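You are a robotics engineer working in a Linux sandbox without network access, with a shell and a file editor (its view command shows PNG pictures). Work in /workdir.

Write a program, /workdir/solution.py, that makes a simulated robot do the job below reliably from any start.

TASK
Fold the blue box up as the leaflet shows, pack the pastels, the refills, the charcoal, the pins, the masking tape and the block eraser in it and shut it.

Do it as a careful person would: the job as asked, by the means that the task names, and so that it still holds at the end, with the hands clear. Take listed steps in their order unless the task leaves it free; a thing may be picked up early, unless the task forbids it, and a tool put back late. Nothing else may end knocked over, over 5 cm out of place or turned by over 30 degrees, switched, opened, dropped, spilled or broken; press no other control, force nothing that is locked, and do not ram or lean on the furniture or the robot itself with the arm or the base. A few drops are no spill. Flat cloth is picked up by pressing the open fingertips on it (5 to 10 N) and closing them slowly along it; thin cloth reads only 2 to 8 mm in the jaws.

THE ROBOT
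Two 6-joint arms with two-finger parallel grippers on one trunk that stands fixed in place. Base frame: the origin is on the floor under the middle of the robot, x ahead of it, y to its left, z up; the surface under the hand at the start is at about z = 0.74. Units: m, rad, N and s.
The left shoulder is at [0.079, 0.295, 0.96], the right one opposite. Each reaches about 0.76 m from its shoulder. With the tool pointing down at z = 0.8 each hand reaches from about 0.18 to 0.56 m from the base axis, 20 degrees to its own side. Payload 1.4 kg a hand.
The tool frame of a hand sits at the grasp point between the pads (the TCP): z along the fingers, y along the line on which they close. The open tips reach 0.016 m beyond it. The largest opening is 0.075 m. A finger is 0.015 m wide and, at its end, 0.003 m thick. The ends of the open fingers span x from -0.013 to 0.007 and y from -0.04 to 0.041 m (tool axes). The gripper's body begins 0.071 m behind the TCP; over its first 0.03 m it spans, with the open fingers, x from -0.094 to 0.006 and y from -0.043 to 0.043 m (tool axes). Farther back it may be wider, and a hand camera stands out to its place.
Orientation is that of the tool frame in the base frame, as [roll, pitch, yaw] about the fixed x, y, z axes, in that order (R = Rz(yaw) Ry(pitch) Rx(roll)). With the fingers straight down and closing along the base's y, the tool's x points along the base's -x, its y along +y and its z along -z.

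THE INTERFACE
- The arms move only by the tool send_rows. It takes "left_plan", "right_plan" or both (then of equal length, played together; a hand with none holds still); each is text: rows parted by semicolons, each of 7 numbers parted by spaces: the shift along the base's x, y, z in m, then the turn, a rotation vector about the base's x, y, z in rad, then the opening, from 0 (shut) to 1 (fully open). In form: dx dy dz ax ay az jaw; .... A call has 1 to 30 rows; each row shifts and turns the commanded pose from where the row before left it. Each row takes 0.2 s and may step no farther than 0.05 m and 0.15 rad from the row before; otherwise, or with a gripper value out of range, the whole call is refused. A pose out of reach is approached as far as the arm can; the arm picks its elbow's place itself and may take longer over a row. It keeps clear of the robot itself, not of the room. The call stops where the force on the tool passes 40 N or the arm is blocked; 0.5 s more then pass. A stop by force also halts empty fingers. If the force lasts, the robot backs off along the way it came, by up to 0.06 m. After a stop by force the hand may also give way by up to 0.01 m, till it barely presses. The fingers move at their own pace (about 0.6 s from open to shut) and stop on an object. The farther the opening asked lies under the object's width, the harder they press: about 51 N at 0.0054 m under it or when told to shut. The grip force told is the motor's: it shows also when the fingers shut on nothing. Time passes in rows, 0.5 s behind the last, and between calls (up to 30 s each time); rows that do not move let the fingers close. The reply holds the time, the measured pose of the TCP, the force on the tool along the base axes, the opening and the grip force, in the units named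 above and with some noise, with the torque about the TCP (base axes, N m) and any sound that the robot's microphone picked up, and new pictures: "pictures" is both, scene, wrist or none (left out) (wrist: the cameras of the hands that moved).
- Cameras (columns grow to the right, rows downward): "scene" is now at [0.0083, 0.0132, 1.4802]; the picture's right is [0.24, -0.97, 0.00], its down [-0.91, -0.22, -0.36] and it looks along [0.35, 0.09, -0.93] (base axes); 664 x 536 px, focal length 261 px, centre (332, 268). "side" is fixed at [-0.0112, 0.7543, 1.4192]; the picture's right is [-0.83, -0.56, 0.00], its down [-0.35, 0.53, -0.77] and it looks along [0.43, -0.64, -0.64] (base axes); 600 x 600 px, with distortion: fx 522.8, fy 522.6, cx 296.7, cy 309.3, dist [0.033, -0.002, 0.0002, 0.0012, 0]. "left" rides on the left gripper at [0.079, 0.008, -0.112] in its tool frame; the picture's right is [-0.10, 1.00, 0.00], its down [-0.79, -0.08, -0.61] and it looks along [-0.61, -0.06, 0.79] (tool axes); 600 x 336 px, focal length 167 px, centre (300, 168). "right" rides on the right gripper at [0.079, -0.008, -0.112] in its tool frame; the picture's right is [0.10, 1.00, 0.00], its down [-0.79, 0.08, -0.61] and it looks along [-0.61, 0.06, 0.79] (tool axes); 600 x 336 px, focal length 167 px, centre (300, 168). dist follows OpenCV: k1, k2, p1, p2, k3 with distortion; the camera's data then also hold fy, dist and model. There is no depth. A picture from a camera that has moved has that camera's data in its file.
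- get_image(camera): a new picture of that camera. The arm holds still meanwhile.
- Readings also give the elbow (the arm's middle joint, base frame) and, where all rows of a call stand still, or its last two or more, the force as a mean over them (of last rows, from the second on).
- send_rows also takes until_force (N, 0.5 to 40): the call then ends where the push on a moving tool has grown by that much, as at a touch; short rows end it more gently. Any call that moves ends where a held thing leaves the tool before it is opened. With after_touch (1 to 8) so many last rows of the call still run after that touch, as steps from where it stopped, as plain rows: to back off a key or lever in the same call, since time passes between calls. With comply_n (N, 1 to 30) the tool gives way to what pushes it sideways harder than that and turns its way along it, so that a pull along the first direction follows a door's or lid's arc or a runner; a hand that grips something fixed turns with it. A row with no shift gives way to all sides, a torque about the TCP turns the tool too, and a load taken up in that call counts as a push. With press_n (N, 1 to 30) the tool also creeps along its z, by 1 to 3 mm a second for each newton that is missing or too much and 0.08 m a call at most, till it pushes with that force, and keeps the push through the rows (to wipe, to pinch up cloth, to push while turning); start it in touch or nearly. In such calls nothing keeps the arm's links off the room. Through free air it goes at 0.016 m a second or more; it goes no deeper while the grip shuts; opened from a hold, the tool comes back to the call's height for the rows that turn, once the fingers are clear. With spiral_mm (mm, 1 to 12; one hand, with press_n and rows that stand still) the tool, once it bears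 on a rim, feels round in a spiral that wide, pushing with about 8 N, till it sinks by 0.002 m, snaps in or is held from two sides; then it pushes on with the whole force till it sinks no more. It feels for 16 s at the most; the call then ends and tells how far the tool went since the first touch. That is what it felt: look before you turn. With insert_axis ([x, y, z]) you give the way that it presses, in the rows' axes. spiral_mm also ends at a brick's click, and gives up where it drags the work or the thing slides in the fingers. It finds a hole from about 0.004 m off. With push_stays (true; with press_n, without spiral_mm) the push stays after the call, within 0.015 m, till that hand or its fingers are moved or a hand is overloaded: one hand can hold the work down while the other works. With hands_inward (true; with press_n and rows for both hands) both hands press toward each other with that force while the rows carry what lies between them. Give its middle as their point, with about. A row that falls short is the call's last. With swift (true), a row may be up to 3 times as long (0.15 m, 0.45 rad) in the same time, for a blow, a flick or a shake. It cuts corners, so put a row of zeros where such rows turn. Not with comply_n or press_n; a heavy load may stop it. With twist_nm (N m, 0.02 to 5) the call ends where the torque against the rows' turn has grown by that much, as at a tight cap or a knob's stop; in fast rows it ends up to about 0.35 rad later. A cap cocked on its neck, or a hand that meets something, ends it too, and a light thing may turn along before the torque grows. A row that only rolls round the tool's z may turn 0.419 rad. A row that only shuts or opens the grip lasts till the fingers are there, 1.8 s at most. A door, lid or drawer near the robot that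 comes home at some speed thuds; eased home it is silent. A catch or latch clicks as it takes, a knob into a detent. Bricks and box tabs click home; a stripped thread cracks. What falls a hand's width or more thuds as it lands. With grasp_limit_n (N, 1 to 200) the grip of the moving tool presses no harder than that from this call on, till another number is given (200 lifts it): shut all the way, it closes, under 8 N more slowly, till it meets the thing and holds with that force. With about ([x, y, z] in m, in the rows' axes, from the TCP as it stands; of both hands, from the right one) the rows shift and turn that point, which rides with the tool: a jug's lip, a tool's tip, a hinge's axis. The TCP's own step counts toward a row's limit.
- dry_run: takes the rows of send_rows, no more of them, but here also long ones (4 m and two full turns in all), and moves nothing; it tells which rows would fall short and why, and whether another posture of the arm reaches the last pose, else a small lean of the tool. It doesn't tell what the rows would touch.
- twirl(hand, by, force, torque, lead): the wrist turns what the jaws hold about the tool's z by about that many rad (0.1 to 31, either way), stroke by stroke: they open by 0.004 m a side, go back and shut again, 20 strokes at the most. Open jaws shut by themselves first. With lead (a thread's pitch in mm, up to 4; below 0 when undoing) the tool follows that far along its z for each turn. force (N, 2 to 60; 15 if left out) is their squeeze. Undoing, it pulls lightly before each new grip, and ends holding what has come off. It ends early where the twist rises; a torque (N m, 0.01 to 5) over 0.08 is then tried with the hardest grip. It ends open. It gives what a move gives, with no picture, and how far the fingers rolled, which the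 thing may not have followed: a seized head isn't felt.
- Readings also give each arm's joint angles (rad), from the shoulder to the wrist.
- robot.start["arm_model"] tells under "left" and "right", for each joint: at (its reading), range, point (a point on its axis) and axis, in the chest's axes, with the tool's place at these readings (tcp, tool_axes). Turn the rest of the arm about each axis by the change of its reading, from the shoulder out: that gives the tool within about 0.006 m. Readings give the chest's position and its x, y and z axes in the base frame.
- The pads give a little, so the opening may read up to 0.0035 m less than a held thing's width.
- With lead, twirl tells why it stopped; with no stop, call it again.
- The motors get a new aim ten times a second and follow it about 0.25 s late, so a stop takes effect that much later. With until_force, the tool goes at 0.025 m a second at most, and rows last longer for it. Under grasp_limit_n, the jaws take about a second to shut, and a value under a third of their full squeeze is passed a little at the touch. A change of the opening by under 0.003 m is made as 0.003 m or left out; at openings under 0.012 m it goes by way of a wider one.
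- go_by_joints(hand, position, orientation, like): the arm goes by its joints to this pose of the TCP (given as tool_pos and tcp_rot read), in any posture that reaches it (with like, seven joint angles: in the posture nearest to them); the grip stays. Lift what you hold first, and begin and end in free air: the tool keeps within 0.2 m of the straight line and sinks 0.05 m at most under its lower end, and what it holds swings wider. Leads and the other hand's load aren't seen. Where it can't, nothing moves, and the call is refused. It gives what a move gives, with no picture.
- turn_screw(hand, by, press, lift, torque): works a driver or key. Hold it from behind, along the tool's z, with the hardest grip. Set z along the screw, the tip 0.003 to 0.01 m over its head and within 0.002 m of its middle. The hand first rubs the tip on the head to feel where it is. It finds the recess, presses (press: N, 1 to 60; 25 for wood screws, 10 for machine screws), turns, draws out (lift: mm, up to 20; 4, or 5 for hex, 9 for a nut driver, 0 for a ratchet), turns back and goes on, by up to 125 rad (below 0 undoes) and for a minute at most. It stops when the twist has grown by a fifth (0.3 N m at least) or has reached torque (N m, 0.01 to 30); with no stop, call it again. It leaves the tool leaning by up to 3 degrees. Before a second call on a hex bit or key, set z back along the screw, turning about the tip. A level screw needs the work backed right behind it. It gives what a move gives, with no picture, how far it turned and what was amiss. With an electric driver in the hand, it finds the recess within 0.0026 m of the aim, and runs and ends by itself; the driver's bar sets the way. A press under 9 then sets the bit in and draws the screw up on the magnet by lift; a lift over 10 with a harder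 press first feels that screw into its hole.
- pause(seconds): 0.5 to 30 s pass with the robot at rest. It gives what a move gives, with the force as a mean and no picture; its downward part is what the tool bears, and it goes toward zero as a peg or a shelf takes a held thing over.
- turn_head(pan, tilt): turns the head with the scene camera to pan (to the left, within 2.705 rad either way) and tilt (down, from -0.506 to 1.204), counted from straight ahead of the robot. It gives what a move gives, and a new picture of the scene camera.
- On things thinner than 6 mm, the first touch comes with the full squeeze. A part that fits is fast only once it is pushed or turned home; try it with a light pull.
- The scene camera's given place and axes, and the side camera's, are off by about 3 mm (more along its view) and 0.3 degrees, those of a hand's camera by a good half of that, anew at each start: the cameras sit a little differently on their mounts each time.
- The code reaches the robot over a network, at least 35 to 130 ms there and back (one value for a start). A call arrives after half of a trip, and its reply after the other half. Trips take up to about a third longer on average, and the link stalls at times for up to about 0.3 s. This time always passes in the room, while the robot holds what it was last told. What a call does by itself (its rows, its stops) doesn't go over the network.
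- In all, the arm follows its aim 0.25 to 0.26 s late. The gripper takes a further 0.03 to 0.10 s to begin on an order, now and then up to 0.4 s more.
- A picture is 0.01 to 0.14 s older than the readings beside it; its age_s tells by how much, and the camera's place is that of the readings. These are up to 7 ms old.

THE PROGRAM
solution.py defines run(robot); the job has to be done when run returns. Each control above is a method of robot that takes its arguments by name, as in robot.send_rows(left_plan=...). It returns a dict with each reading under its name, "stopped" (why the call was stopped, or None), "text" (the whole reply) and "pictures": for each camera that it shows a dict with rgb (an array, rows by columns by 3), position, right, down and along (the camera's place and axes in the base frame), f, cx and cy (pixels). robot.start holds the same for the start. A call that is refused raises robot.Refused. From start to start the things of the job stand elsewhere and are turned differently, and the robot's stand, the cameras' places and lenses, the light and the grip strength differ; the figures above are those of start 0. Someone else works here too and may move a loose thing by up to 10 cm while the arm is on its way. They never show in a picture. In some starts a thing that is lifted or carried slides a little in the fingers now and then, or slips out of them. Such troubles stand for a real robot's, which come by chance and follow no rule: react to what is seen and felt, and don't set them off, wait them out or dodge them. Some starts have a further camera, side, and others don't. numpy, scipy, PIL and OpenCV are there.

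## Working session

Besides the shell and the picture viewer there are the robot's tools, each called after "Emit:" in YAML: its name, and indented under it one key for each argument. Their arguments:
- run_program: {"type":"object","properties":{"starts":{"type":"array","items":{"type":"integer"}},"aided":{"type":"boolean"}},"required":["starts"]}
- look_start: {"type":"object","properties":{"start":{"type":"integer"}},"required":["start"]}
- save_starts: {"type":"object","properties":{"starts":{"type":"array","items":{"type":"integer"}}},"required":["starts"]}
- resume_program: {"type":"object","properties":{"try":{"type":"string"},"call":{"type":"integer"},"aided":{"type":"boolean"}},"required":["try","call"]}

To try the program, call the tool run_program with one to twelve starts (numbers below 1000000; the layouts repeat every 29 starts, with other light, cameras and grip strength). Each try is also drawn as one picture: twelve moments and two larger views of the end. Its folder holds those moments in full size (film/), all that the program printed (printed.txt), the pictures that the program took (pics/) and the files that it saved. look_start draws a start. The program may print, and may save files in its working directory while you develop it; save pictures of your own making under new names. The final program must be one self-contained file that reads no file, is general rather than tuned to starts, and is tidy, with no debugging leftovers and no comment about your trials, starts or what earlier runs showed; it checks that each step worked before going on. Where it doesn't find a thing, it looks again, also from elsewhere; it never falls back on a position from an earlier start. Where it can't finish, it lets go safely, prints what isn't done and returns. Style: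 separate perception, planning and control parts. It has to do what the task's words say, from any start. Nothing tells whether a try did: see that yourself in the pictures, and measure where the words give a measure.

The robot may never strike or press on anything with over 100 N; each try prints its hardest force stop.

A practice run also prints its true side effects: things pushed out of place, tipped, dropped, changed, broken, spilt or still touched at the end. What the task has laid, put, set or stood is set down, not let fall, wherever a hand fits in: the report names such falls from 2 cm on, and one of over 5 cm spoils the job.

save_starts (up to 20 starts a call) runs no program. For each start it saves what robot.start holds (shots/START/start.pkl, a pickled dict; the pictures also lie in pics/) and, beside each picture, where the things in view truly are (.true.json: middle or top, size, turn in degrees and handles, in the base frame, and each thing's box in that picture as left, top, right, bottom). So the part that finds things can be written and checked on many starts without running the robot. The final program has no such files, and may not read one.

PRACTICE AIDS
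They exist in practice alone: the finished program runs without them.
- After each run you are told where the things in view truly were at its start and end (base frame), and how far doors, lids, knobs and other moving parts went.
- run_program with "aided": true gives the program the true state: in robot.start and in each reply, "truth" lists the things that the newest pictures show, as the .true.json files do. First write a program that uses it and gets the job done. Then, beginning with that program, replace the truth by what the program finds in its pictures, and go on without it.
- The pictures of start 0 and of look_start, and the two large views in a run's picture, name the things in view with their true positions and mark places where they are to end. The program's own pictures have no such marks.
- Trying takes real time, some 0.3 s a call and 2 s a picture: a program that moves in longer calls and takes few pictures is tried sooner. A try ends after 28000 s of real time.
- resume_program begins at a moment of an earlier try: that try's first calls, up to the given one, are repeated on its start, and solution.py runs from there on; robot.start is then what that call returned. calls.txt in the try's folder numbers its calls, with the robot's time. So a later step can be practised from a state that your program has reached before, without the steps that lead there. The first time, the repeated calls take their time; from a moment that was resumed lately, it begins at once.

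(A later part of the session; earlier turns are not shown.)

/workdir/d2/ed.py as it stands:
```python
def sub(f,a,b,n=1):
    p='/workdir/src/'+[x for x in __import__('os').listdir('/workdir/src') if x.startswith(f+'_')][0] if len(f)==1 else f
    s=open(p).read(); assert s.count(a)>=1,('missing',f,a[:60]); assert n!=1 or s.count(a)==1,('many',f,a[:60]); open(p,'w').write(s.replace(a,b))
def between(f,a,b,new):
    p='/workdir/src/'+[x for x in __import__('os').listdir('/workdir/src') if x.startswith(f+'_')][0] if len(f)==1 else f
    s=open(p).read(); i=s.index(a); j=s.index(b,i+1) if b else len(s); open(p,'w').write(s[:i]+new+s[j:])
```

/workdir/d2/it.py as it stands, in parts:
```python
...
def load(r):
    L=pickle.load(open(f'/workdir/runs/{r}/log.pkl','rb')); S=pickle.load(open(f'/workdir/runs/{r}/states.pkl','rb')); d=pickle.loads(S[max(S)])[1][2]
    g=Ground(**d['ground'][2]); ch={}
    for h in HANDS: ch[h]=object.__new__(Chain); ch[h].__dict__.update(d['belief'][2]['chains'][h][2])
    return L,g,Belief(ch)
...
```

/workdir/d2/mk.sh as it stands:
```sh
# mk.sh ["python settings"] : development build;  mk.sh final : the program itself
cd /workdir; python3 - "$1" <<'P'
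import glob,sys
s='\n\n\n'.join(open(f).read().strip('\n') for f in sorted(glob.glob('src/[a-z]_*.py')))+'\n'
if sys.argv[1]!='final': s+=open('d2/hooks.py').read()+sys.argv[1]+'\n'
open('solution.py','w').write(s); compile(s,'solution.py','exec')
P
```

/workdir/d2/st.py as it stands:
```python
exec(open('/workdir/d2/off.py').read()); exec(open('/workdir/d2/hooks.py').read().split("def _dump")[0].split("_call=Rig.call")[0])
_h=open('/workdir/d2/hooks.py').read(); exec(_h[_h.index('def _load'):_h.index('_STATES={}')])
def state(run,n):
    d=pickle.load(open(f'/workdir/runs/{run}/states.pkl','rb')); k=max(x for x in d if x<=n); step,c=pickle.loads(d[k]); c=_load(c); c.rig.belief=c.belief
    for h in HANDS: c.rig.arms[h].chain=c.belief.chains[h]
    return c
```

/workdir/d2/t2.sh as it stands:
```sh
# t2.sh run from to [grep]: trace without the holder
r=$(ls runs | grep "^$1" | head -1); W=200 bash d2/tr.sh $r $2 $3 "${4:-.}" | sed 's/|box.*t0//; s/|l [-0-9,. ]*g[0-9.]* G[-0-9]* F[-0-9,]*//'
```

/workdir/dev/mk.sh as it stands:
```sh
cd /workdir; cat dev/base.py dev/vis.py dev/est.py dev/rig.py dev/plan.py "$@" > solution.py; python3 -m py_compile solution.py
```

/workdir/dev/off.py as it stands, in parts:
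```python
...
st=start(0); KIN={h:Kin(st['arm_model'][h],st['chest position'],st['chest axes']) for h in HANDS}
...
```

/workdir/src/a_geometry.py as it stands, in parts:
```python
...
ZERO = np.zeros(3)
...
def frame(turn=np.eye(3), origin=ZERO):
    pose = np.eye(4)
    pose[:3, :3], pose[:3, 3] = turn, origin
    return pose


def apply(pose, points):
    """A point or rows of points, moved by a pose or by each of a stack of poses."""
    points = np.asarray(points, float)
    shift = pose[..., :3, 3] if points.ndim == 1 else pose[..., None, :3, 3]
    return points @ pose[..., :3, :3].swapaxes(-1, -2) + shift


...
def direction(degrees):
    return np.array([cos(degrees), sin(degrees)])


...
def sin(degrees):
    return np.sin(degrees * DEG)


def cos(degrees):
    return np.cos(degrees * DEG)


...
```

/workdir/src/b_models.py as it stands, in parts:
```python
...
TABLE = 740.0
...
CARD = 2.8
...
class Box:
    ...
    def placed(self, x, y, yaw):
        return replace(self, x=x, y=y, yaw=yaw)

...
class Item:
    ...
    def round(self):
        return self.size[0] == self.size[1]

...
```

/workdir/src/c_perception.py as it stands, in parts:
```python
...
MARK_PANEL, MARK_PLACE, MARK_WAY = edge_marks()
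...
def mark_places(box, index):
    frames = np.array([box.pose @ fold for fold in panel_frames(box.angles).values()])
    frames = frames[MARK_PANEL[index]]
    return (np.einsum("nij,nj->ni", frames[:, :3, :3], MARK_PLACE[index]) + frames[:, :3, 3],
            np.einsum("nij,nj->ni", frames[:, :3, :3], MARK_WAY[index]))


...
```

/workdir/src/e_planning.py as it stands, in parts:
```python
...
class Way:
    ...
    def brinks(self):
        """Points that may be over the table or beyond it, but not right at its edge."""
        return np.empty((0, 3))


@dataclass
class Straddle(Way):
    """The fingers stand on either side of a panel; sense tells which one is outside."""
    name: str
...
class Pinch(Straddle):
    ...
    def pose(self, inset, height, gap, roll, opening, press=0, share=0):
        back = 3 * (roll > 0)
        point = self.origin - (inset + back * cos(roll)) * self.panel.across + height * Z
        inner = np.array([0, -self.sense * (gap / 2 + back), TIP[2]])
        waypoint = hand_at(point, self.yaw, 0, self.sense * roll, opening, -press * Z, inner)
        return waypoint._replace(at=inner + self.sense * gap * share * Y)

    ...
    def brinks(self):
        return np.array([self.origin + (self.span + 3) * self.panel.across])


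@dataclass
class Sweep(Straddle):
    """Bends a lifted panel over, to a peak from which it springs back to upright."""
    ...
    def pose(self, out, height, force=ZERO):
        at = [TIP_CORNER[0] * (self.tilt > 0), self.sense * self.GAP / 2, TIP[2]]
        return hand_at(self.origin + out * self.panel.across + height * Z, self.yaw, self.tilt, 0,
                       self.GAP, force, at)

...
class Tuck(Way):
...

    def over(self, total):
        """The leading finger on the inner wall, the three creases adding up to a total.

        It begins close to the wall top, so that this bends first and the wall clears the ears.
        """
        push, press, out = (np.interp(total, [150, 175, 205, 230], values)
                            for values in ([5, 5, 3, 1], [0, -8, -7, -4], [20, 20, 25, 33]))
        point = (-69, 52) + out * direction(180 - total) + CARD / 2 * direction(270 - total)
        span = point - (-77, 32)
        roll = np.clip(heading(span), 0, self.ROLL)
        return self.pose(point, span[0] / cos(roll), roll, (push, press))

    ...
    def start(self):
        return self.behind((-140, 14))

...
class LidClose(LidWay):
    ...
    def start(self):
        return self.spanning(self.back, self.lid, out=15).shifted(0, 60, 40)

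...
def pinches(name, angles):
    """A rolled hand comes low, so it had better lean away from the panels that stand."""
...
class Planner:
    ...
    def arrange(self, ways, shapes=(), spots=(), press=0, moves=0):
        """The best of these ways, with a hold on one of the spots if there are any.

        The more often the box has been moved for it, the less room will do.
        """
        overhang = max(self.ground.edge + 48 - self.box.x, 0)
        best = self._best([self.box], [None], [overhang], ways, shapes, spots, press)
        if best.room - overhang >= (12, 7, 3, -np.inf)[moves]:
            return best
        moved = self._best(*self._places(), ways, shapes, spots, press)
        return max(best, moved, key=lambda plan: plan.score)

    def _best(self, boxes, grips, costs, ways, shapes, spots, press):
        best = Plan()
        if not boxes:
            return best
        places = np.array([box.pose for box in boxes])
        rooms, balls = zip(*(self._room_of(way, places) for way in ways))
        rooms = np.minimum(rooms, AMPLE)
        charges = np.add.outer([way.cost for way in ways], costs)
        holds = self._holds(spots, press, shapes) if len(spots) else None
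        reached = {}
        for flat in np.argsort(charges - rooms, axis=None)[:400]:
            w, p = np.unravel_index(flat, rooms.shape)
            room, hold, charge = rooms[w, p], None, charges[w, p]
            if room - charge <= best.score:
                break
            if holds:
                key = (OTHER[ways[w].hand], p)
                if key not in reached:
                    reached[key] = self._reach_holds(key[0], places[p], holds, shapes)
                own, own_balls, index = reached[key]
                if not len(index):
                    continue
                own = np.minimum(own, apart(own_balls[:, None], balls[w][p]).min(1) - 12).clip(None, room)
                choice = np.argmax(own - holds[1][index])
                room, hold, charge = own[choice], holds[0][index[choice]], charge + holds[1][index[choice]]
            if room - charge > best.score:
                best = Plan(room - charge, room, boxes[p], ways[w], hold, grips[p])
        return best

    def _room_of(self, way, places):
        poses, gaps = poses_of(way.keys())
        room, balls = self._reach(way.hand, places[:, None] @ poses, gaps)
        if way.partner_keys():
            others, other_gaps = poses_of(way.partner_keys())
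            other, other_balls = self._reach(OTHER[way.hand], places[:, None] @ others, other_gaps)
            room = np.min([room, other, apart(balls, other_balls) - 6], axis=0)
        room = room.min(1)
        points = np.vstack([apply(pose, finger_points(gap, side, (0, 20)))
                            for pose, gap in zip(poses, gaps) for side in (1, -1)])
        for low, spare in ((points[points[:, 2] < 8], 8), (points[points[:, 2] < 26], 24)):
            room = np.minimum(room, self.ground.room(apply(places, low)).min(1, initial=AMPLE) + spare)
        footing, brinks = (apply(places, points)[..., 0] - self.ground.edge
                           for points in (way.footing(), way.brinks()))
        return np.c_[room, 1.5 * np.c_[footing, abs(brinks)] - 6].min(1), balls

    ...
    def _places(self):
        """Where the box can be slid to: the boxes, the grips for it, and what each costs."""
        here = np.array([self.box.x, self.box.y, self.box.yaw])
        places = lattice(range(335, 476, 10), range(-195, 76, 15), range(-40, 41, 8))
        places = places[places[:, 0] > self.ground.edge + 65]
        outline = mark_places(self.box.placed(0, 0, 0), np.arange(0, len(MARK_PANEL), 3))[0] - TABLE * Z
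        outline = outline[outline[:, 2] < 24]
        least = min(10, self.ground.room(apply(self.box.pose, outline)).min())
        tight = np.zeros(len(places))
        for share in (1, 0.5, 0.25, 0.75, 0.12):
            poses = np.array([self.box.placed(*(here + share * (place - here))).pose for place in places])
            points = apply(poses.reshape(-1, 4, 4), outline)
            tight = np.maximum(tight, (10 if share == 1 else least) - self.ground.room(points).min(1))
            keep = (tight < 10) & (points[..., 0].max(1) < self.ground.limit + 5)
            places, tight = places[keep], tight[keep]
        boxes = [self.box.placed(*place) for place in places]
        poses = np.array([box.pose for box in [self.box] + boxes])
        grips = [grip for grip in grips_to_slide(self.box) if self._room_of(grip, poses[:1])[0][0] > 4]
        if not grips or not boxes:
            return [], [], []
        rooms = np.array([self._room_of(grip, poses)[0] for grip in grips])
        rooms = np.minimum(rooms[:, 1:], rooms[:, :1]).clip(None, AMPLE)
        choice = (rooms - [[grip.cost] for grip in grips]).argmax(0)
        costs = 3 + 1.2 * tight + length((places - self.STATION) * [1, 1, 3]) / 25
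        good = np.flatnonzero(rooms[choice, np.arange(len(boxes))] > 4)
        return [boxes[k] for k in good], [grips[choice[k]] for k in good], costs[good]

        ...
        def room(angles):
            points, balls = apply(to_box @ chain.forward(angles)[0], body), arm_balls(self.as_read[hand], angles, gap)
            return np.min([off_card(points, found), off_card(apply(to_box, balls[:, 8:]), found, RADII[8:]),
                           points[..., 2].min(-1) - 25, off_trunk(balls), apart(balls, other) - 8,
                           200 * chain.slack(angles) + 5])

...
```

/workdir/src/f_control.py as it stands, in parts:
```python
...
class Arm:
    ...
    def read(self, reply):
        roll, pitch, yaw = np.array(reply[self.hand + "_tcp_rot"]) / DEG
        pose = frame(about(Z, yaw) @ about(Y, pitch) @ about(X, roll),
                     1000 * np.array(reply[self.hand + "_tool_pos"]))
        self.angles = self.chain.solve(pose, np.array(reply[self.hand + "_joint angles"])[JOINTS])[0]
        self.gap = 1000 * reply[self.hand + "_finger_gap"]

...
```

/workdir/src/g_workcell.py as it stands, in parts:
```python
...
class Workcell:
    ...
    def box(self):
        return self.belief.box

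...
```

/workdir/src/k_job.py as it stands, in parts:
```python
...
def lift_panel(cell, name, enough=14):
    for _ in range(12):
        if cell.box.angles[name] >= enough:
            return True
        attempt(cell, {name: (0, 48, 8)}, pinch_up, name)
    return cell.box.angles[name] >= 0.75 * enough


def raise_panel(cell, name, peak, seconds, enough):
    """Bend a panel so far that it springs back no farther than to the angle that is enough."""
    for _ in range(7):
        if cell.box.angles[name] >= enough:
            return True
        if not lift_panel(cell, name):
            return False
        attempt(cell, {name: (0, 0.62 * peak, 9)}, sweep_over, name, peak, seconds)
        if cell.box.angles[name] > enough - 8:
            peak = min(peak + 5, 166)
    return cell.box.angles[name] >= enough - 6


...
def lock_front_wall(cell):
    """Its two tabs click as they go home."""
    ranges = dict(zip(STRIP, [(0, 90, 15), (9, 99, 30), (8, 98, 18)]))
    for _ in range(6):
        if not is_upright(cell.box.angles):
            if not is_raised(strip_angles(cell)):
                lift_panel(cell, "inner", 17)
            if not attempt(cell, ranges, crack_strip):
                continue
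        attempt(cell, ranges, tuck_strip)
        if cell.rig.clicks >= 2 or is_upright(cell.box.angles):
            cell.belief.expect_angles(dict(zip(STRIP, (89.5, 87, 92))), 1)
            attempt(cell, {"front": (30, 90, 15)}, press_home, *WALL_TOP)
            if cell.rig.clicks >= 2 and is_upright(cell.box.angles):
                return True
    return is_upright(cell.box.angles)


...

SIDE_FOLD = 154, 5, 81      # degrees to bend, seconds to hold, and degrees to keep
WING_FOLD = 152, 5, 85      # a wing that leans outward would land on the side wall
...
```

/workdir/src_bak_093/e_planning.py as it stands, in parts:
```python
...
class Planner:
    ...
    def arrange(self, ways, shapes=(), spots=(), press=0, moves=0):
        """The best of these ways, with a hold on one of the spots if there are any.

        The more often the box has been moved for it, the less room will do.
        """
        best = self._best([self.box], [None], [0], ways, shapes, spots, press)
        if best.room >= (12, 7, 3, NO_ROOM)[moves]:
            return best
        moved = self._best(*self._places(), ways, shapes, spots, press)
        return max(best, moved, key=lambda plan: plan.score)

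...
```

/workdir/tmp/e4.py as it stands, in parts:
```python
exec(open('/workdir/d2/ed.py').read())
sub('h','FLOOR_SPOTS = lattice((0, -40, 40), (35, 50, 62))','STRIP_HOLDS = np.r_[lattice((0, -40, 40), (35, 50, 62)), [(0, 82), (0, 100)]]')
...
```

Emit:
resume_program:
  try: "108_start123"
  call: 343
  aided: true

```text
start 123: the program ran to its end; ended at 794 s after 21 calls; force stops 2, the hardest at 42 N; side effects: none; picture: runs/116_start123/film.png
truly, at the start (base frame, m): blue box middle [0.463, -0.107, 0.741], turned 12.0 degrees; pastels middle [0.578, 0.291, 0.753], turned 76.0 degrees; blue box inside top [0.463, -0.106, 0.743], turned 12.0 degrees; refills middle [0.314, -0.414, 0.753], turned -84.0 degrees; charcoal middle [0.498, 0.317, 0.753], turned 66.0 degrees; pins middle [0.399, -0.411, 0.753], turned -94.0 degrees; masking tape middle [0.417, 0.343, 0.754], turned 75.0 degrees; block eraser middle [0.484, -0.408, 0.753], turned -85.0 degrees; blue box left front ear middle [0.366, -0.23, 0.741], turned to -0.0 degrees (shut 90.0, open 0.0); blue box left side middle [0.346, -0.132, 0.741], turned to 0.0 degrees (shut 90.0, open 0.0); blue box front wall middle [0.483, -0.203, 0.741], turned to -0.0 degrees (shut 90.0, open 0.0); blue box wall top middle [0.489, -0.229, 0.741], turned to -0.0 degrees (shut 90.0, open 0.0); blue box inner wall middle [0.494, -0.255, 0.741], turned to 0.0 degrees (shut 90.0, open 0.0); cork pad middle [0.399, -0.411, 0.742], turned -88.0 degrees; blue box left back ear middle [0.326, -0.037, 0.741], turned to 0.0 degrees (shut 90.0, open 0.0); felt pad middle [0.498, 0.317, 0.742], turned 72.0 degrees
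truly, at the end (base frame, m): blue box middle [0.383, -0.075, 0.741], turned 1.0 degrees; pastels middle [0.582, 0.298, 0.753], turned 77.0 degrees; blue box inside top [0.383, -0.074, 0.743], turned 1.0 degrees; refills middle [0.314, -0.414, 0.753], turned -84.0 degrees; charcoal middle [0.501, 0.323, 0.753], turned 68.0 degrees; pins middle [0.399, -0.411, 0.753], turned -94.0 degrees; masking tape middle [0.42, 0.347, 0.754], turned 77.0 degrees; block eraser middle [0.484, -0.408, 0.753], turned -85.0 degrees; cork pad middle [0.399, -0.411, 0.742], turned -88.0 degrees; blue box inner wall middle [0.384, -0.164, 0.803], turned to 23.4 degrees (shut 90.0, open 0.0); blue box wall top middle [0.384, -0.178, 0.781], turned to 53.1 degrees (shut 90.0, open 0.0); blue box left front ear middle [0.313, -0.15, 0.768], turned to 84.5 degrees (shut 90.0, open 0.0); felt pad middle [0.501, 0.323, 0.742], turned 74.0 degrees; blue box lid flap middle [0.38, 0.203, 0.742], turned to 0.2 degrees (shut 90.0, open 0.0); blue box front wall middle [0.384, -0.164, 0.76], turned to 50.5 degrees (shut 90.0, open 0.0); rocker button middle [0.58, -0.53, 0.748], turned -90.0 degrees
truly, parts that move: blue box left front ear turns from 90 (shut) to 0 (open) degrees: -0 at the start, -14.7 to 146.6 on the way, 84.5 at the end; blue box left side turns from 90 (shut) to 0 (open) degrees: 0 at the start, 0 to 143.2 on the way, 82.9 at the end; blue box front wall turns from 90 (shut) to 0 (open) degrees: -0 at the start, -0.4 to 91.8 on the way, 50.5 at the end; blue box wall top turns from 90 (shut) to 0 (open) degrees: -0 at the start, -12.6 to 96.1 on the way, 53.1 at the end; blue box inner wall turns from 90 (shut) to 0 (open) degrees: 0 at the start, 0 to 59.1 on the way,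 23.4 at the end; blue box left back ear turns from 90 (shut) to 0 (open) degrees: 0 at the start, -14.9 to 155.8 on the way, 89.1 at the end; blue box lid flap turns from 90 (shut) to 0 (open) degrees: 0 at the start, 0 to 0.3 on the way, 0.2 at the end; blue box lid turns from 90 (shut) to 0 (open) degrees: 0 at the start, 0 to 1.8 on the way, -0 at the end
| 8@343 [Trouble stopped in row 14 (right hand): the force on the tool passed] tu:53,52,22 FAILED t=794 cpu=2
```

```bash
cd /workdir; for r in 114_start121 116_start123 115_start145; do grep -v "see " runs/$r/trace.txt | grep "tuck_strip" | sed 's/|l [-0-9,. ]*g[0-9.]* G[-0-9]* F[-0-9,]*//' | cut -c1-200 | head -6; done
```

```text
#283      tuck_strip:2637  |r -7,-99,77.3 4,-140,15.1 g75.1 G0 F-1,-1,3  |box 361,-34,741 y-6 t0 fro=43 top=43 inn=26 nfe=84 nbe=90 far=80 ffe=84 fbe=89
#285      tuck_strip:2638  |r -7,-34,93.8 3,-76,32.6 g75.1 G0 F-1,-6,-4  |box 361,-34,741 y-6 t0 fro=89 top=41 inn=30 nfe=94 ffe=95
#286 STOP tuck_strip:2639 stopped in row 13 (right hand): the force on the tool passed its limit at 44 N (the readings are fro
#287      tuck_strip:2639  |r -5,-45,53.1 -3,-74,46.8 g30.2 G0 F2,-5,17  |box 361,-32,741 y-6 t0 fro=92 top=33 inn=57 nfe=104 ffe=104
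#293 => @273 tuck_strip () box 361,-31,-6 (err -0.2,1.4,0.1) fro=51/51 top=57/44 inn=14/30
#353      tuck_strip:2637  |r -6,-100,75.8 5,-141,13.9 g74.9 G0 F-1,-1,3  |box 386,-76,741 y1 t0 fro=44 top=52 inn=17 nfe=84 nbe=89 ffe=84 fbe=88
#355      tuck_strip:2638  |r -7,-36,95.3 4,-77,33.5 g74.9 G0 F4,-6,-5  |box 386,-76,741 y1 t0 fro=87 top=48 inn=19 nfe=96 ffe=96
#356 STOP tuck_strip:2639 stopped in row 14 (right hand): the force on the tool passed its limit at 42 N (the readings are fro
#357      tuck_strip:2639  |r -9,-44,52.5 -8,-74,48.0 g30.8 G0 F-0,-4,17  |box 386,-74,741 y1 t0 fro=92 top=43 inn=48 nfe=102 ffe=102
#363 => @343 tuck_strip () box 378,-77,0 (err -5.4,-2.5,-0.6) fro=53/50 top=52/53 inn=22/23
#345      tuck_strip:2637  |r -7,-99,77.0 4,-140,15.1 g75.0 G0 F-2,-0,3  |box 406,-1,741 y23 t0 fro=29 top=43 inn=35 nfe=84 nbe=91 ffe=84 fbe=90
#347      tuck_strip:2638  |r -7,-33,97.0 4,-74,35.2 g75.0 G0 F-4,-5,-1  |box 406,0,742 y23 t0 fro=84 top=41 nfe=94 ffe=88
#349      tuck_strip:2639  |r -12,-53,28.1 -12,-74,28.0 g21.0 G18 F-1,-3,30  |box 405,1,741 y23 t0 fro=89 top=38 inn=107 nfe=90 ffe=90
#351      tuck_strip:2641  |r -9,-64,27.4 -9,-73,27.4 g8.4 G47 F-6,-3,12  |box 405,2,741 y23 t0 fro=90 top=60 inn=120
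#353      tuck_strip:2645  |r -8,-65,28.9 -8,-74,29.0 g8.6 G13 F-8,-5,2  |box 405,2,741 y23 t0 
#355      tuck_strip:2646  |r -11,-65,25.9 -11,-73,25.9 g8.8 G13 F-3,-2,16  |box 405,2,741 y23 t0 top=63 inn=116
```

```bash
cd /workdir; export OMP_NUM_THREADS=1 OPENBLAS_NUM_THREADS=1; cat > tmp/q3.py <<'E'
import glob,re,pickle,os
rows=[]
for f in sorted(glob.glob('runs/*/trace.txt')):
    r=f.split('/')[1]
    if not 84<=int(r.split('_')[0])<114 or not os.path.exists(f.replace('trace.txt','log.pkl')): continue
    T=open(f).read()
    res=re.findall(r'#(\d+) => @(\d+) tuck_strip \(\)(.*)',T)
    if not res: continue
    try: log=pickle.load(open(f.replace('trace.txt','log.pkl'),'rb'))
    except Exception as e: continue
    for e,s,l in res:
        recs=[x for x in log if int(s)<x['n']<int(e)]
        g=lambda n:next((x['truth']['blue box '+n].get('now') for x in recs[:3] if 'blue box '+n in x['truth']),-1)
        m=[int(x[1]) for x in re.findall(r'(fro|top|inn)=[-\d]+/([-\d]+)',l)]
        if len(m)==3: rows.append((min(g('left side'),g('right side')),r,g('left side'),g('right side'),g('wall top'),g('inner wall'),m))
    del log
for x in sorted(rows): print('ok  ' if x[6][0]>85 else 'JAM ' if x[6][1]<x[4]-4 else 'fail',x[1].replace('_start','/'),'sides %.0f %.0f top %.0f inn %.0f'%x[2:6],x[6] if x[6][0]<=85 else '')
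E
python3 tmp/q3.py | awk '{printf "%s%s", $0, (NR%2?" || ":"\n")}'
```

```text
fail 108/146 sides 71 74 top 49 inn 15 [53, 53, 21] || fail 108/122 sides 76 76 top 40 inn 58 [51, 38, 58]
JAM  112/145 sides 77 81 top 43 inn 35 [51, 31, 72] || ok   113/143 sides 82 77 top 42 inn 42 
ok   112/145 sides 78 82 top 50 inn 26  || JAM  102/130 sides 78 78 top 47 inn 15 [51, 36, 55]
JAM  108/123 sides 79 79 top 52 inn 17 [50, 32, 51] || ok   106/114 sides 83 79 top 51 inn 24 
ok   089/69 sides 79 80 top 56 inn 16  || ok   108/143 sides 79 81 top 50 inn 20 
JAM  108/148 sides 79 82 top 51 inn 23 [51, 37, 66] || ok   106/119 sides 79 80 top 53 inn 26 
JAM  108/122 sides 80 80 top 46 inn 23 [50, 39, 47] || ok   111/121 sides 80 80 top 52 inn 25 
ok   102/130 sides 80 80 top 52 inn 23  || JAM  111/121 sides 80 80 top 43 inn 26 [50, 30, 43]
ok   084/60 sides 84 80 top 61 inn 27  || ok   089/78 sides 84 80 top 50 inn 26 
ok   102/108 sides 80 81 top 45 inn 26  || JAM  102/130 sides 80 81 top 57 inn 25 [51, 50, 57]
fail 102/109 sides 82 80 top 50 inn 26 [51, 53, 51] || fail 102/130 sides 80 80 top 49 inn 20 [52, 50, 63]
fail 108/122 sides 80 81 top 61 inn 25 [50, 61, 50] || fail 102/109 sides 82 80 top 55 inn 12 [51, 56, 45]
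JAM  102/109 sides 82 80 top 51 inn 9 [52, 38, 69] || fail 102/110 sides 82 80 top 57 inn 18 [52, 55, 58]
ok   106/113 sides 81 80 top 58 inn 26  || ok   106/120 sides 82 80 top 50 inn 27 
ok   108/137 sides 81 80 top 49 inn 28  || fail 102/110 sides 82 80 top 54 inn 17 [51, 55, 57]
ok   102/111 sides 82 80 top 47 inn 25  || ok   102/112 sides 82 80 top 57 inn 13 
fail 102/112 sides 82 81 top 56 inn 18 [52, 54, 57] || ok   106/118 sides 81 81 top 51 inn 27 
ok   110/146 sides 81 82 top 59 inn 25  || fail 093/105 sides 81 82 top 52 inn 21 [52, 52, 64]
fail 102/112 sides 82 81 top 54 inn 29 [52, 55, 56] || fail 103/112 sides 82 81 top 54 inn 29 [52, 55, 56]
ok   104/112 sides 82 81 top 54 inn 29  || ok   105/112 sides 82 81 top 54 inn 29 
ok   102/109 sides 82 81 top 53 inn 25  || ok   108/123 sides 81 82 top 50 inn 25 
ok   084/64 sides 82 81 top 51 inn 26  || fail 102/110 sides 82 81 top 59 inn 10 [52, 57, 56]
ok   102/133 sides 81 81 top 60 inn 14  || ok   108/122 sides 81 81 top 47 inn 28 
ok   084/67 sides 82 81 top 62 inn 28  || ok   102/110 sides 82 81 top 61 inn 7 
ok   106/115 sides 83 81 top 57 inn 30  || ok   108/148 sides 81 82 top 54 inn 26 
fail 102/129 sides 82 81 top 60 inn 26 [50, 63, 43] || fail 089/69 sides 81 81 top 51 inn 32 [52, 51, 63]
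fail 102/110 sides 82 81 top 54 inn 28 [51, 57, 57] || fail 102/133 sides 82 81 top 55 inn 27 [51, 57, 55]
ok   093/103 sides 82 82 top 51 inn 26  || ok   093/102 sides 83 82 top 52 inn 24 
fail 102/110 sides 82 82 top 60 inn 6 [51, 60, 50] || ok   102/129 sides 82 82 top 54 inn 14 
ok   093/105 sides 82 83 top 51 inn 23  || fail 108/122 sides 82 82 top 48 inn 27 [52, 47, 68]
ok   084/65 sides 84 82 top 53 inn 32  || ok   093/101 sides 83 82 top 52 inn 16 
ok   084/68 sides 83 82 top 53 inn 30  || ok   093/104 sides 83 82 top 56 inn 26 
ok   095/104 sides 83 82 top 56 inn 26  || ok   098/104 sides 83 82 top 56 inn 26 
fail 084/62 sides 83 82 top 52 inn 22 [52, 52, 64] || ok   089/71 sides 83 82 top 57 inn 26 
ok   089/76 sides 84 82 top 57 inn 24  || ok   084/59 sides 83 82 top 46 inn 29 
ok   084/62 sides 83 82 top 52 inn 17  || ok   093/106 sides 82 82 top 50 inn 26 
ok   093/107 sides 83 82 top 58 inn 28  || ok   089/75 sides 83 83 top 59 inn 25 
fail 093/101 sides 84 83 top 48 inn 28 [52, 50, 64] || ok   084/61 sides 83 84 top 56 inn 30 
ok   089/70 sides 84 83 top 50 inn 25  || ok   089/77 sides 84 83 top 51 inn 28 
ok   089/74 sides 85 84 top 60 inn 28  || ok   112/145 sides 89 89 top 76 inn 102 
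```

```bash
cd /workdir; export OMP_NUM_THREADS=1 OPENBLAS_NUM_THREADS=1; cat > tmp/q4.py <<'E'
import pickle,sys
for r in sys.argv[1:]:
    log=pickle.load(open(f'runs/{r}/log.pkl','rb')); out=[]; last=None; tag0=''
    for x in log:
        t=x['truth']; v=tuple(t.get('blue box '+n,{}).get('now') for n in('left side','right side'))
        tag=x['tag'].split(':')[0]
        if tag not in('measure','prepare'): tag0=tag
        if tag=='measure':
            s='%s#%d %s'%(tag0[:2],x['n'],'/'.join('-' if a is None else '%.1f'%a for a in v))
            if v!=last and (v[0] or 0)+(v[1] or 0)>60: out.append(s)
            last=v
        if tag=='tuck_strip': break
    print(r,'; '.join(out))
E
python3 tmp/q4.py 108_start121 108_start123 108_start146 108_start137 106_start113 106_start114 093_start104 089_start74 084_start61; grep -n SIDE_FOLD src_bak_093/k_job.py | head -1
```

```text
108_start121 sw#69 84.0/-; pi#91 83.7/16.4; sw#113 83.6/82.4; tu#138 83.9/82.4; tu#159 83.9/82.7; tu#180 84.5/-; tu#200 84.4/82.9; pi#212 84.3/82.9; cr#259 80.9/79.5; cr#297 80.2/78.8; cr#335 78.9/78.0; cr#363 78.3/77.5; cr#404 77.9/77.1; cr#449 77.8/77.1
108_start123 sw#68 82.6/-; sw#114 -/81.7; sw#136 81.8/86.7; tu#160 82.4/86.7; tu#182 82.3/87.0; tu#201 83.0/86.9; tu#222 82.8/87.2; pi#233 82.8/87.3; pi#244 82.7/87.3; pi#255 82.6/87.3; pi#266 82.6/87.2; cr#310 80.0/78.9; cr#343 79.2/78.8
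108_start146 sw#118 83.3/-; pi#130 82.9/17.2; sw#150 82.8/82.6; tu#175 83.6/82.6; tu#195 83.6/82.9; tu#213 83.8/-; tu#231 83.7/83.1; pi#244 83.6/83.1; pi#255 83.5/83.1; cr#290 80.5/80.2; cr#326 79.5/79.2; cr#365 79.2/78.8; cr#399 79.0/78.5; cr#424 72.5/76.6; cr#458 71.2/74.3
108_start137 sw#150 84.5/-; pi#166 84.0/18.2; sw#185 84.0/82.8; tu#209 84.8/-; tu#227 84.7/83.1; tu#248 85.0/83.1; tu#266 84.9/83.3; pi#278 84.8/83.4; pi#300 84.7/83.4; pi#321 84.9/83.4; cr#348 81.0/80.4
106_start113 sw#58 84.2/-; pi#70 83.9/12.8; pi#81 83.7/26.1; sw#101 83.7/82.1; pi#116 83.7/82.0; tu#135 84.5/82.0; tu#155 84.5/82.4; tu#172 84.8/82.4; tu#203 84.7/82.6; pi#214 84.6/82.6; cr#240 81.4/80.4
106_start114 sw#114 80.8/-; pi#127 80.6/16.8; sw#146 80.5/82.6; sw#169 86.0/82.6; pi#184 85.9/82.5; tu#213 86.3/82.4; tu#238 86.3/82.9; tu#257 86.5/-; tu#278 86.4/83.1; pi#302 86.4/82.9; cr#328 81.9/80.3; he#353 86.4/80.2; cr#385 83.2/79.0
093_start104 sw#58 82.8/-; sw#77 87.4/-; pi#101 87.1/15.3; sw#120 -/78.2; sw#138 87.0/84.3; tu#170 87.7/84.2; tu#189 87.7/84.6; tu#208 88.0/84.5; tu#225 88.0/84.8; pi#236 87.8/84.8; cr#271 83.2/82.2
089_start74 sw#65 83.4/-; sw#81 87.9/-; pi#93 87.6/16.9; sw#112 87.5/81.3; sw#132 87.5/86.2; tu#163 86.4/-; tu#183 86.3/86.5; tu#201 88.4/86.5; tu#229 88.4/86.8; pi#240 88.3/86.8; cr#270 84.7/83.8
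084_start61 sw#73 81.9/-; sw#91 86.2/-; pi#103 85.9/5.5; pi#116 85.7/18.6; sw#133 -/81.4; sw#151 85.7/85.9; pi#163 85.7/85.8; tu#185 85.3/-; tu#205 85.3/86.1; tu#223 86.7/86.1; tu#250 86.7/86.4; pi#261 86.6/86.4; cr#298 83.2/83.7
```

```bash
cd /workdir; export OMP_NUM_THREADS=1 OPENBLAS_NUM_THREADS=1; cat > d2/pads.py <<'E'
import pickle,sys,glob,numpy as np
for pre in sys.argv[1:]:
  for d in sorted(glob.glob(f'/workdir/runs/{pre}*')):
    try: log=pickle.load(open(d+'/log.pkl','rb'))
    except Exception: continue
    first={};last={};ev=[];tag0=''
    for x in log:
        tag=x['tag'].split(':')[0]
        for n,t in x['truth'].items():
            if n.startswith('blue box') or n in('pastels','refills','charcoal','pins','masking tape','block eraser'): continue
            p=np.r_[np.array(t['centre'][:2])*1e3,t['yaw']]
            first.setdefault(n,p)
            if n in last and np.hypot(*(p-last[n])[:2])>5: ev.append('%s %s>%s#%d %.0f'%(n[:4],tag0[:3],tag[:3],x['n'],np.hypot(*(p-last[n])[:2])))
            last[n]=p
        if tag not in('measure',): tag0=tag
    o=['%s %.0fmm %.0fd'%(n,np.hypot(*(last[n]-first[n])[:2]),abs((last[n][2]-first[n][2]+90)%180-90)) for n in first if np.hypot(*(last[n]-first[n])[:2])>8]
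    if o: print(d.split('/')[-1],o,ev)
E
python3 d2/pads.py 089 093 102 106 108
```

```text
089_start70 ['cork pad 25mm 10d', 'rocker button 100mm 0d', 'square button 74mm 0d'] ['cork pin>mea#173 25', 'rock fin>com#619 100', 'squa fin>com#619 74']
089_start71 ['felt pad 22mm 1d'] ['felt sli>pre#218 7', 'felt swe>pin#371 16']
089_start76 ['square button 74mm 0d'] ['rock fin>com#587 100', 'squa fin>com#587 74', 'rock fin>com#593 100']
089_start77 ['cork pad 20mm 3d', 'rocker button 100mm 0d', 'square button 74mm 0d'] ['rock fin>com#570 100', 'squa fin>com#570 74', 'cork clo>mea#688 18']
093_start103 ['square button 74mm 0d'] ['rock hea>com#476 100', 'squa hea>com#476 100', 'rock sto>hea#514 100', 'rock hea>com#516 100', 'squa hea>com#516 100', 'squa com>fet#519 100', 'rock hea>com#555 100', 'squa hea>com#555 100', 'squa com>fet#557 74']
093_start105 ['rocker button 100mm 0d', 'square button 74mm 0d'] ['rock hea>com#666 100', 'squa com>fet#670 74']
093_start106 ['rocker button 100mm 0d'] ['squa hea>com#512 74', 'rock hea>com#550 100', 'squa com>fet#552 74']
102_start108 ['square button 74mm 0d'] ['rock hea>com#531 100', 'squa com>fet#533 160', 'rock hea>com#571 100', 'squa hea>com#571 100']
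102_start109 ['rocker button 100mm 0d', 'square button 100mm 0d'] ['rock hea>com#712 100', 'rock sto>hea#730 100', 'squa hea>com#751 100', 'rock hea>com#751 100']
102_start111 ['felt pad 8mm 4d', 'rocker button 100mm 0d', 'square button 74mm 0d'] ['felt pre>pin#377 8', 'rock hea>com#571 100', 'squa hea>com#571 74']
102_start112 ['rocker button 100mm 0d', 'square button 160mm 0d'] ['squa com>fet#597 74', 'rock hea>com#635 100', 'squa hea>com#635 74', 'squa hea>com#673 74']
102_start129 ['felt pad 14mm 0d'] ['felt pre>pin#447 14', 'squa hea>com#628 74', 'squa com>fet#630 74', 'rock hea>com#665 100', 'rock com>fet#669 100']
102_start133 ['square button 74mm 0d'] ['squa swe>hea#472 74', 'squa hea>com#493 74', 'squa sto>hea#510 74', 'squa hea>com#531 74', 'squa sto>hea#549 74', 'squa hea>com#571 74', 'squa han>hea#600 74']
106_start115 ['rocker button 100mm 0d', 'square button 100mm 0d'] ['rock hea>com#439 100', 'squa hea>com#439 74', 'rock sto>hea#456 100', 'rock hea>com#476 100', 'squa hea>com#476 100', 'squa com>fet#479 74']
106_start118 ['rocker button 100mm 0d', 'square button 74mm 0d'] ['rock hea>com#481 100', 'squa hea>com#481 100', 'squa hea>com#524 74']
106_start119 ['rocker button 100mm 0d', 'square button 100mm 0d'] ['rock hea>com#529 100', 'rock sto>hea#546 100', 'rock hea>com#567 100', 'squa hea>com#567 100']
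108_start121 ['felt pad 38mm 14d'] ['felt cra>hea#410 38']
108_start123 ['rocker button 100mm 0d', 'square button 100mm 0d'] ['felt pre>pin#430 7', 'squa hea>com#607 74', 'rock hea>com#650 100', 'squa hea>com#650 74']
108_start148 ['rocker button 100mm 0d', 'felt pad 40mm 3d'] ['felt pre>pin#502 40', 'squa hea>com#652 74', 'rock hea>com#689 100', 'squa hea>com#689 74', 'rock sto>hea#706 100', 'rock hea>com#727 100']
```

```bash
cd /workdir; cat > tmp/q5.py <<'E'
import glob,re,numpy as np,collections
D=collections.defaultdict(list)
for f in sorted(glob.glob('runs/10[2-8]*/trace.txt')):
    pos=None;start=None
    for l in open(f):
        m=re.search(r'box ([-\d]+),([-\d]+),([-\d]+) \(err ([-\d.]+),([-\d.]+),([-\d.]+)',l)
        if not m: continue
        v=np.array(list(map(float,m.groups()))); p=v[:3]-v[3:]
        if 'see pinch_up' in l: start=p
        k=re.search(r"=> @\d+ pinch_up \('(.*)',\).*=([-\d]+)/([-\d]+)",l.split('!')[0])
        if k and start is not None:
            a=np.radians(start[2]); d=p-start; D[k[1]].append((np.cos(a)*d[0]+np.sin(a)*d[1],-np.sin(a)*d[0]+np.cos(a)*d[1],d[2],float(k[3]))); start=None
for n,v in D.items(): v=np.array(v); print(n,len(v),'mean',v.mean(0).round(),'sd',v.std(0).round(),'max',abs(v).max(0).round())
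E
python3 tmp/q5.py; grep -n "class Ground" -A32 src/c_perception.py; grep -n "def survey_ground" -A36 src/c_perception.py
```

```text
near 33 mean [ 9.  0.  0. 17.] sd [5. 1. 1. 5.] max [20.  3.  2. 26.]
far 37 mean [-14.   1.  -0.  16.] sd [8. 3. 1. 6.] max [30. 11.  4. 26.]
inner 59 mean [ 4. 13. -1. 18.] sd [6. 5. 2. 6.] max [16. 25.  9. 30.]
flap 19 mean [ -2. -10.   0.  18.] sd [1. 3. 1. 2.] max [ 5. 15.  2. 21.]
near wing 20 mean [ 6. -1. -1. 18.] sd [5. 1. 1. 3.] max [21.  3.  2. 26.]
far wing 19 mean [-10.  -1.  -0.  20.] sd [6. 2. 1. 2.] max [17. 10.  5. 28.]
551:class Ground:
552-    """Where the box may lie."""
553-    edge: float             # x of the table's near edge
554-    limit: float            # x up to which the blank lay, so that nothing stands in the way
555-    distance: np.ndarray    # on the map: how far it is to the next other thing
556-
557-    def room(self, points):
558-        rows = np.rint((points[..., 0] - MAP_X[0]) / MAP_STEP).astype(int)
559-        columns = np.rint((points[..., 1] - MAP_Y[0]) / MAP_STEP).astype(int)
560-        return self.distance[rows.clip(0, len(MAP_X) - 1), columns.clip(0, len(MAP_Y) - 1)]
561-
562-    def level(self, point):
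563-        """The height at which a thing lies: on a pad, or else on the box or the table."""
564-        return TABLE + (5 if self.room(point) < 0 else 2)
565-
566-
567-def signed_distance(taken):
568-    outside, inside = (cv2.distanceTransform(mask, cv2.DIST_L2, 5) for mask in (1 - taken, taken))
569-    return MAP_STEP * (outside - inside + taken - 0.5)
570-
571-
572-def survey_ground(view, box):
573-    colour = from_above(view.colour, view.camera, MAP_X, MAP_Y, TABLE + 2)
574-    card = from_above(render(view.camera, box, 1)[0], view.camera, MAP_X, MAP_Y, TABLE + 2) > 0.2
575-    card = cv2.dilate(card.astype(np.uint8), np.ones((5, 5), np.uint8))
576-    bare = (colour.min(2) > 0.55) & (np.ptp(colour, axis=2) < 0.2 * colour.max(2))
577-    taken = cv2.morphologyEx((~bare & (card == 0)).astype(np.uint8), cv2.MORPH_OPEN, np.ones((3, 3)))
578-    ahead = abs(MAP_Y - box.y) < 300
579-    bright = cv2.erode((bare & (colour.min(2) > 0.72)).astype(np.uint8), np.ones((3, 3)))
580-    edge = np.percentile(MAP_X[bright[:, ahead].argmax(0)], 30) - MAP_STEP
581-    taken[MAP_X < edge + 12] = 0
582-    return Ground(edge, box.corners()[:, 0].max(), signed_distance(taken))
572:def survey_ground(view, box):
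573-    colour = from_above(view.colour, view.camera, MAP_X, MAP_Y, TABLE + 2)
574-    card = from_above(render(view.camera, box, 1)[0], view.camera, MAP_X, MAP_Y, TABLE + 2) > 0.2
575-    card = cv2.dilate(card.astype(np.uint8), np.ones((5, 5), np.uint8))
576-    bare = (colour.min(2) > 0.55) & (np.ptp(colour, axis=2) < 0.2 * colour.max(2))
577-    taken = cv2.morphologyEx((~bare & (card == 0)).astype(np.uint8), cv2.MORPH_OPEN, np.ones((3, 3)))
578-    ahead = abs(MAP_Y - box.y) < 300
579-    bright = cv2.erode((bare & (colour.min(2) > 0.72)).astype(np.uint8), np.ones((3, 3)))
580-    edge = np.percentile(MAP_X[bright[:, ahead].argmax(0)], 30) - MAP_STEP
581-    taken[MAP_X < edge + 12] = 0
582-    return Ground(edge, box.corners()[:, 0].max(), signed_distance(taken))
```

```bash
cd /workdir; export OMP_NUM_THREADS=1 OPENBLAS_NUM_THREADS=1; cat > tmp/e5.py <<'E'
exec(open('/workdir/d2/ed.py').read())
between('e','    def over(self, total):','        span = point - (-77, 32)','''    def over(self, total):
        """The leading finger on the inner wall, the three creases adding up to a total."""
        push, press = (np.interp(total, [158, 180, 205, 230], values) for values in ([5, 4, 3, 1], [0, -3, -4, -4]))
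        point = (-69, 52) + 33 * direction(180 - total) + CARD / 2 * direction(270 - total)
''')
sub('e','''        """Points that may be over the table or beyond it, but not right at its edge."""
        return np.empty((0, 3))
''','''        """Points that may be over the table or beyond it, but not right at its edge."""
        return np.empty((0, 3))

    def drift(self):
        """How far the box slides over the table meanwhile."""
        return ZERO
''')
sub('e','''        return np.array([self.origin + (self.span + 3) * self.panel.across])
''','''        return np.array([self.origin + (self.span + 3) * self.panel.across])

    def drift(self):
        return -16 * self.panel.across
''')
sub('e','''        overhang = max(self.ground.edge + 48 - self.box.x, 0)
        best = self._best([self.box], [None], [overhang], ways, shapes, spots, press)
        if best.room - overhang >= (12, 7, 3, -np.inf)[moves]:
''','''        best = self._best([self.box], [None], [0], ways, shapes, spots, press)
        if best.room - self._hazard(ways[0], self.box.pose[None])[0] >= (12, 7, 3, -np.inf)[moves]:
''')
sub('e','''        charges = np.add.outer([way.cost for way in ways], costs)
''','''        charges = np.add.outer([way.cost for way in ways], costs + self._hazard(ways[0], places))
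''')
sub('e','''    def _room_of(self, way, places):
''','''    @cached_property
    def _outline(self):
        """Points of the box that are low enough to meet other things."""
        points = mark_places(self.box.placed(0, 0, 0), np.arange(0, len(MARK_PANEL), 3))[0] - TABLE * Z
        return points[points[:, 2] < 24]

    def _hazard(self, way, places):
        """By how much the box would push other things, or stand out over the table's edge."""
        ends = places @ frame(origin=way.drift())
        push = 4 - self.ground.room(apply(ends, self._outline)).min(1)
        return push.clip(0) + (self.ground.edge + 40 - ends[:, 0, 3]).clip(0)

    def _room_of(self, way, places):
''')
sub('e','''        outline = mark_places(self.box.placed(0, 0, 0), np.arange(0, len(MARK_PANEL), 3))[0] - TABLE * Z
        outline = outline[outline[:, 2] < 24]
        least = min(10, self.ground.room(apply(self.box.pose, outline)).min())
''','''        least = min(10, self.ground.room(apply(self.box.pose, self._outline)).min())
''')
sub('e','points = apply(poses.reshape(-1, 4, 4), outline)','points = apply(poses.reshape(-1, 4, 4), self._outline)')
sub('k','''    for _ in range(7):
        if cell.box.angles[name] >= enough:
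            return True
        if not lift_panel(cell, name):''','''    for allowance in (0, 0, 1, 2, 3, 4, 5):
        if cell.box.angles[name] >= enough - allowance:
            return True
        if not lift_panel(cell, name):''')
sub('k','SIDE_FOLD = 154, 5, 81 ','SIDE_FOLD = 155, 8, 85 ')
E
python3 tmp/e5.py; head -30 src/a_geometry.py
```

```text
"""Fold the blue mailer box, pack six things in it and shut it.

The file has these parts: geometry, models, perception, planning, control, skills, job.
Lengths are in mm, forces in N and angles in degrees; only joint angles and rotation
vectors are in rad.

The box frame lies under the middle of the floor panel: u runs across the blank, away
from the robot, v along it toward the lid, z up.  "Near" and "far" are as the robot sees
them.  The angle of a crease is 0 where the card lies flat.
"""
import itertools
import re
from contextlib import suppress
from copy import copy
from dataclasses import dataclass, replace
from functools import partial
from typing import NamedTuple

import cv2
import numpy as np

# ======================================================================================
# Geometry
# ======================================================================================

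DEG = np.pi / 180
X, Y, Z = np.eye(3)
ZERO = np.zeros(3)
```

```bash
cd /workdir; sed -i 's/from functools import partial/from functools import cached_property, partial/' src/a_geometry.py; sed -i 's/lift_panel(cell, "inner", 17)/lift_panel(cell, "inner", 15)/' src/k_job.py; export OMP_NUM_THREADS=1 OPENBLAS_NUM_THREADS=1; cat > tmp/q1.py <<'E'
exec(open('/workdir/d2/st.py').read())
for run,n in [('108_start148',219),('108_start148',230),('108_start148',241),('108_start121',212),('108_start145',258),('108_start146',118)]:
    c=state(run,n); P=c.planner; t=time.time(); ways=pinches('inner' if n>200 else 'far',c.box.angles)
    p=P.arrange(ways); print(run,n,'box %.0f %.0f %.0f'%(c.box.x,c.box.y,c.box.yaw),'haz',P._hazard(ways[0],c.box.pose[None]),p.room,p.grip and (p.box.x,p.box.y,p.box.yaw),'%.1f'%(time.time()-t))
E
python3 tmp/q1.py; bash d2/mk.sh "AID=False"; python3 -c "import solution" && echo ok
```

```text
108_start148 219 box 368 -61 -0 haz [10.] 20.0 (np.float64(365.0), np.float64(-75.0), np.float64(0.0)) 2.7
108_start148 230 box 370 -43 -1 haz [26.79] 20.0 (np.float64(365.0), np.float64(-75.0), np.float64(0.0)) 2.6
108_start148 241 box 371 -25 -2 haz [42.75] 20.0 (np.float64(365.0), np.float64(-75.0), np.float64(0.0)) 2.7
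108_start121 212 box 348 -52 -1 haz [2.] 20.0 None 0.1
108_start145 258 box 397 24 -3 haz [0.] 20.0 None 0.1
108_start146 118 box 376 -105 8 haz [0.] 20.0 None 0.1
ok
```

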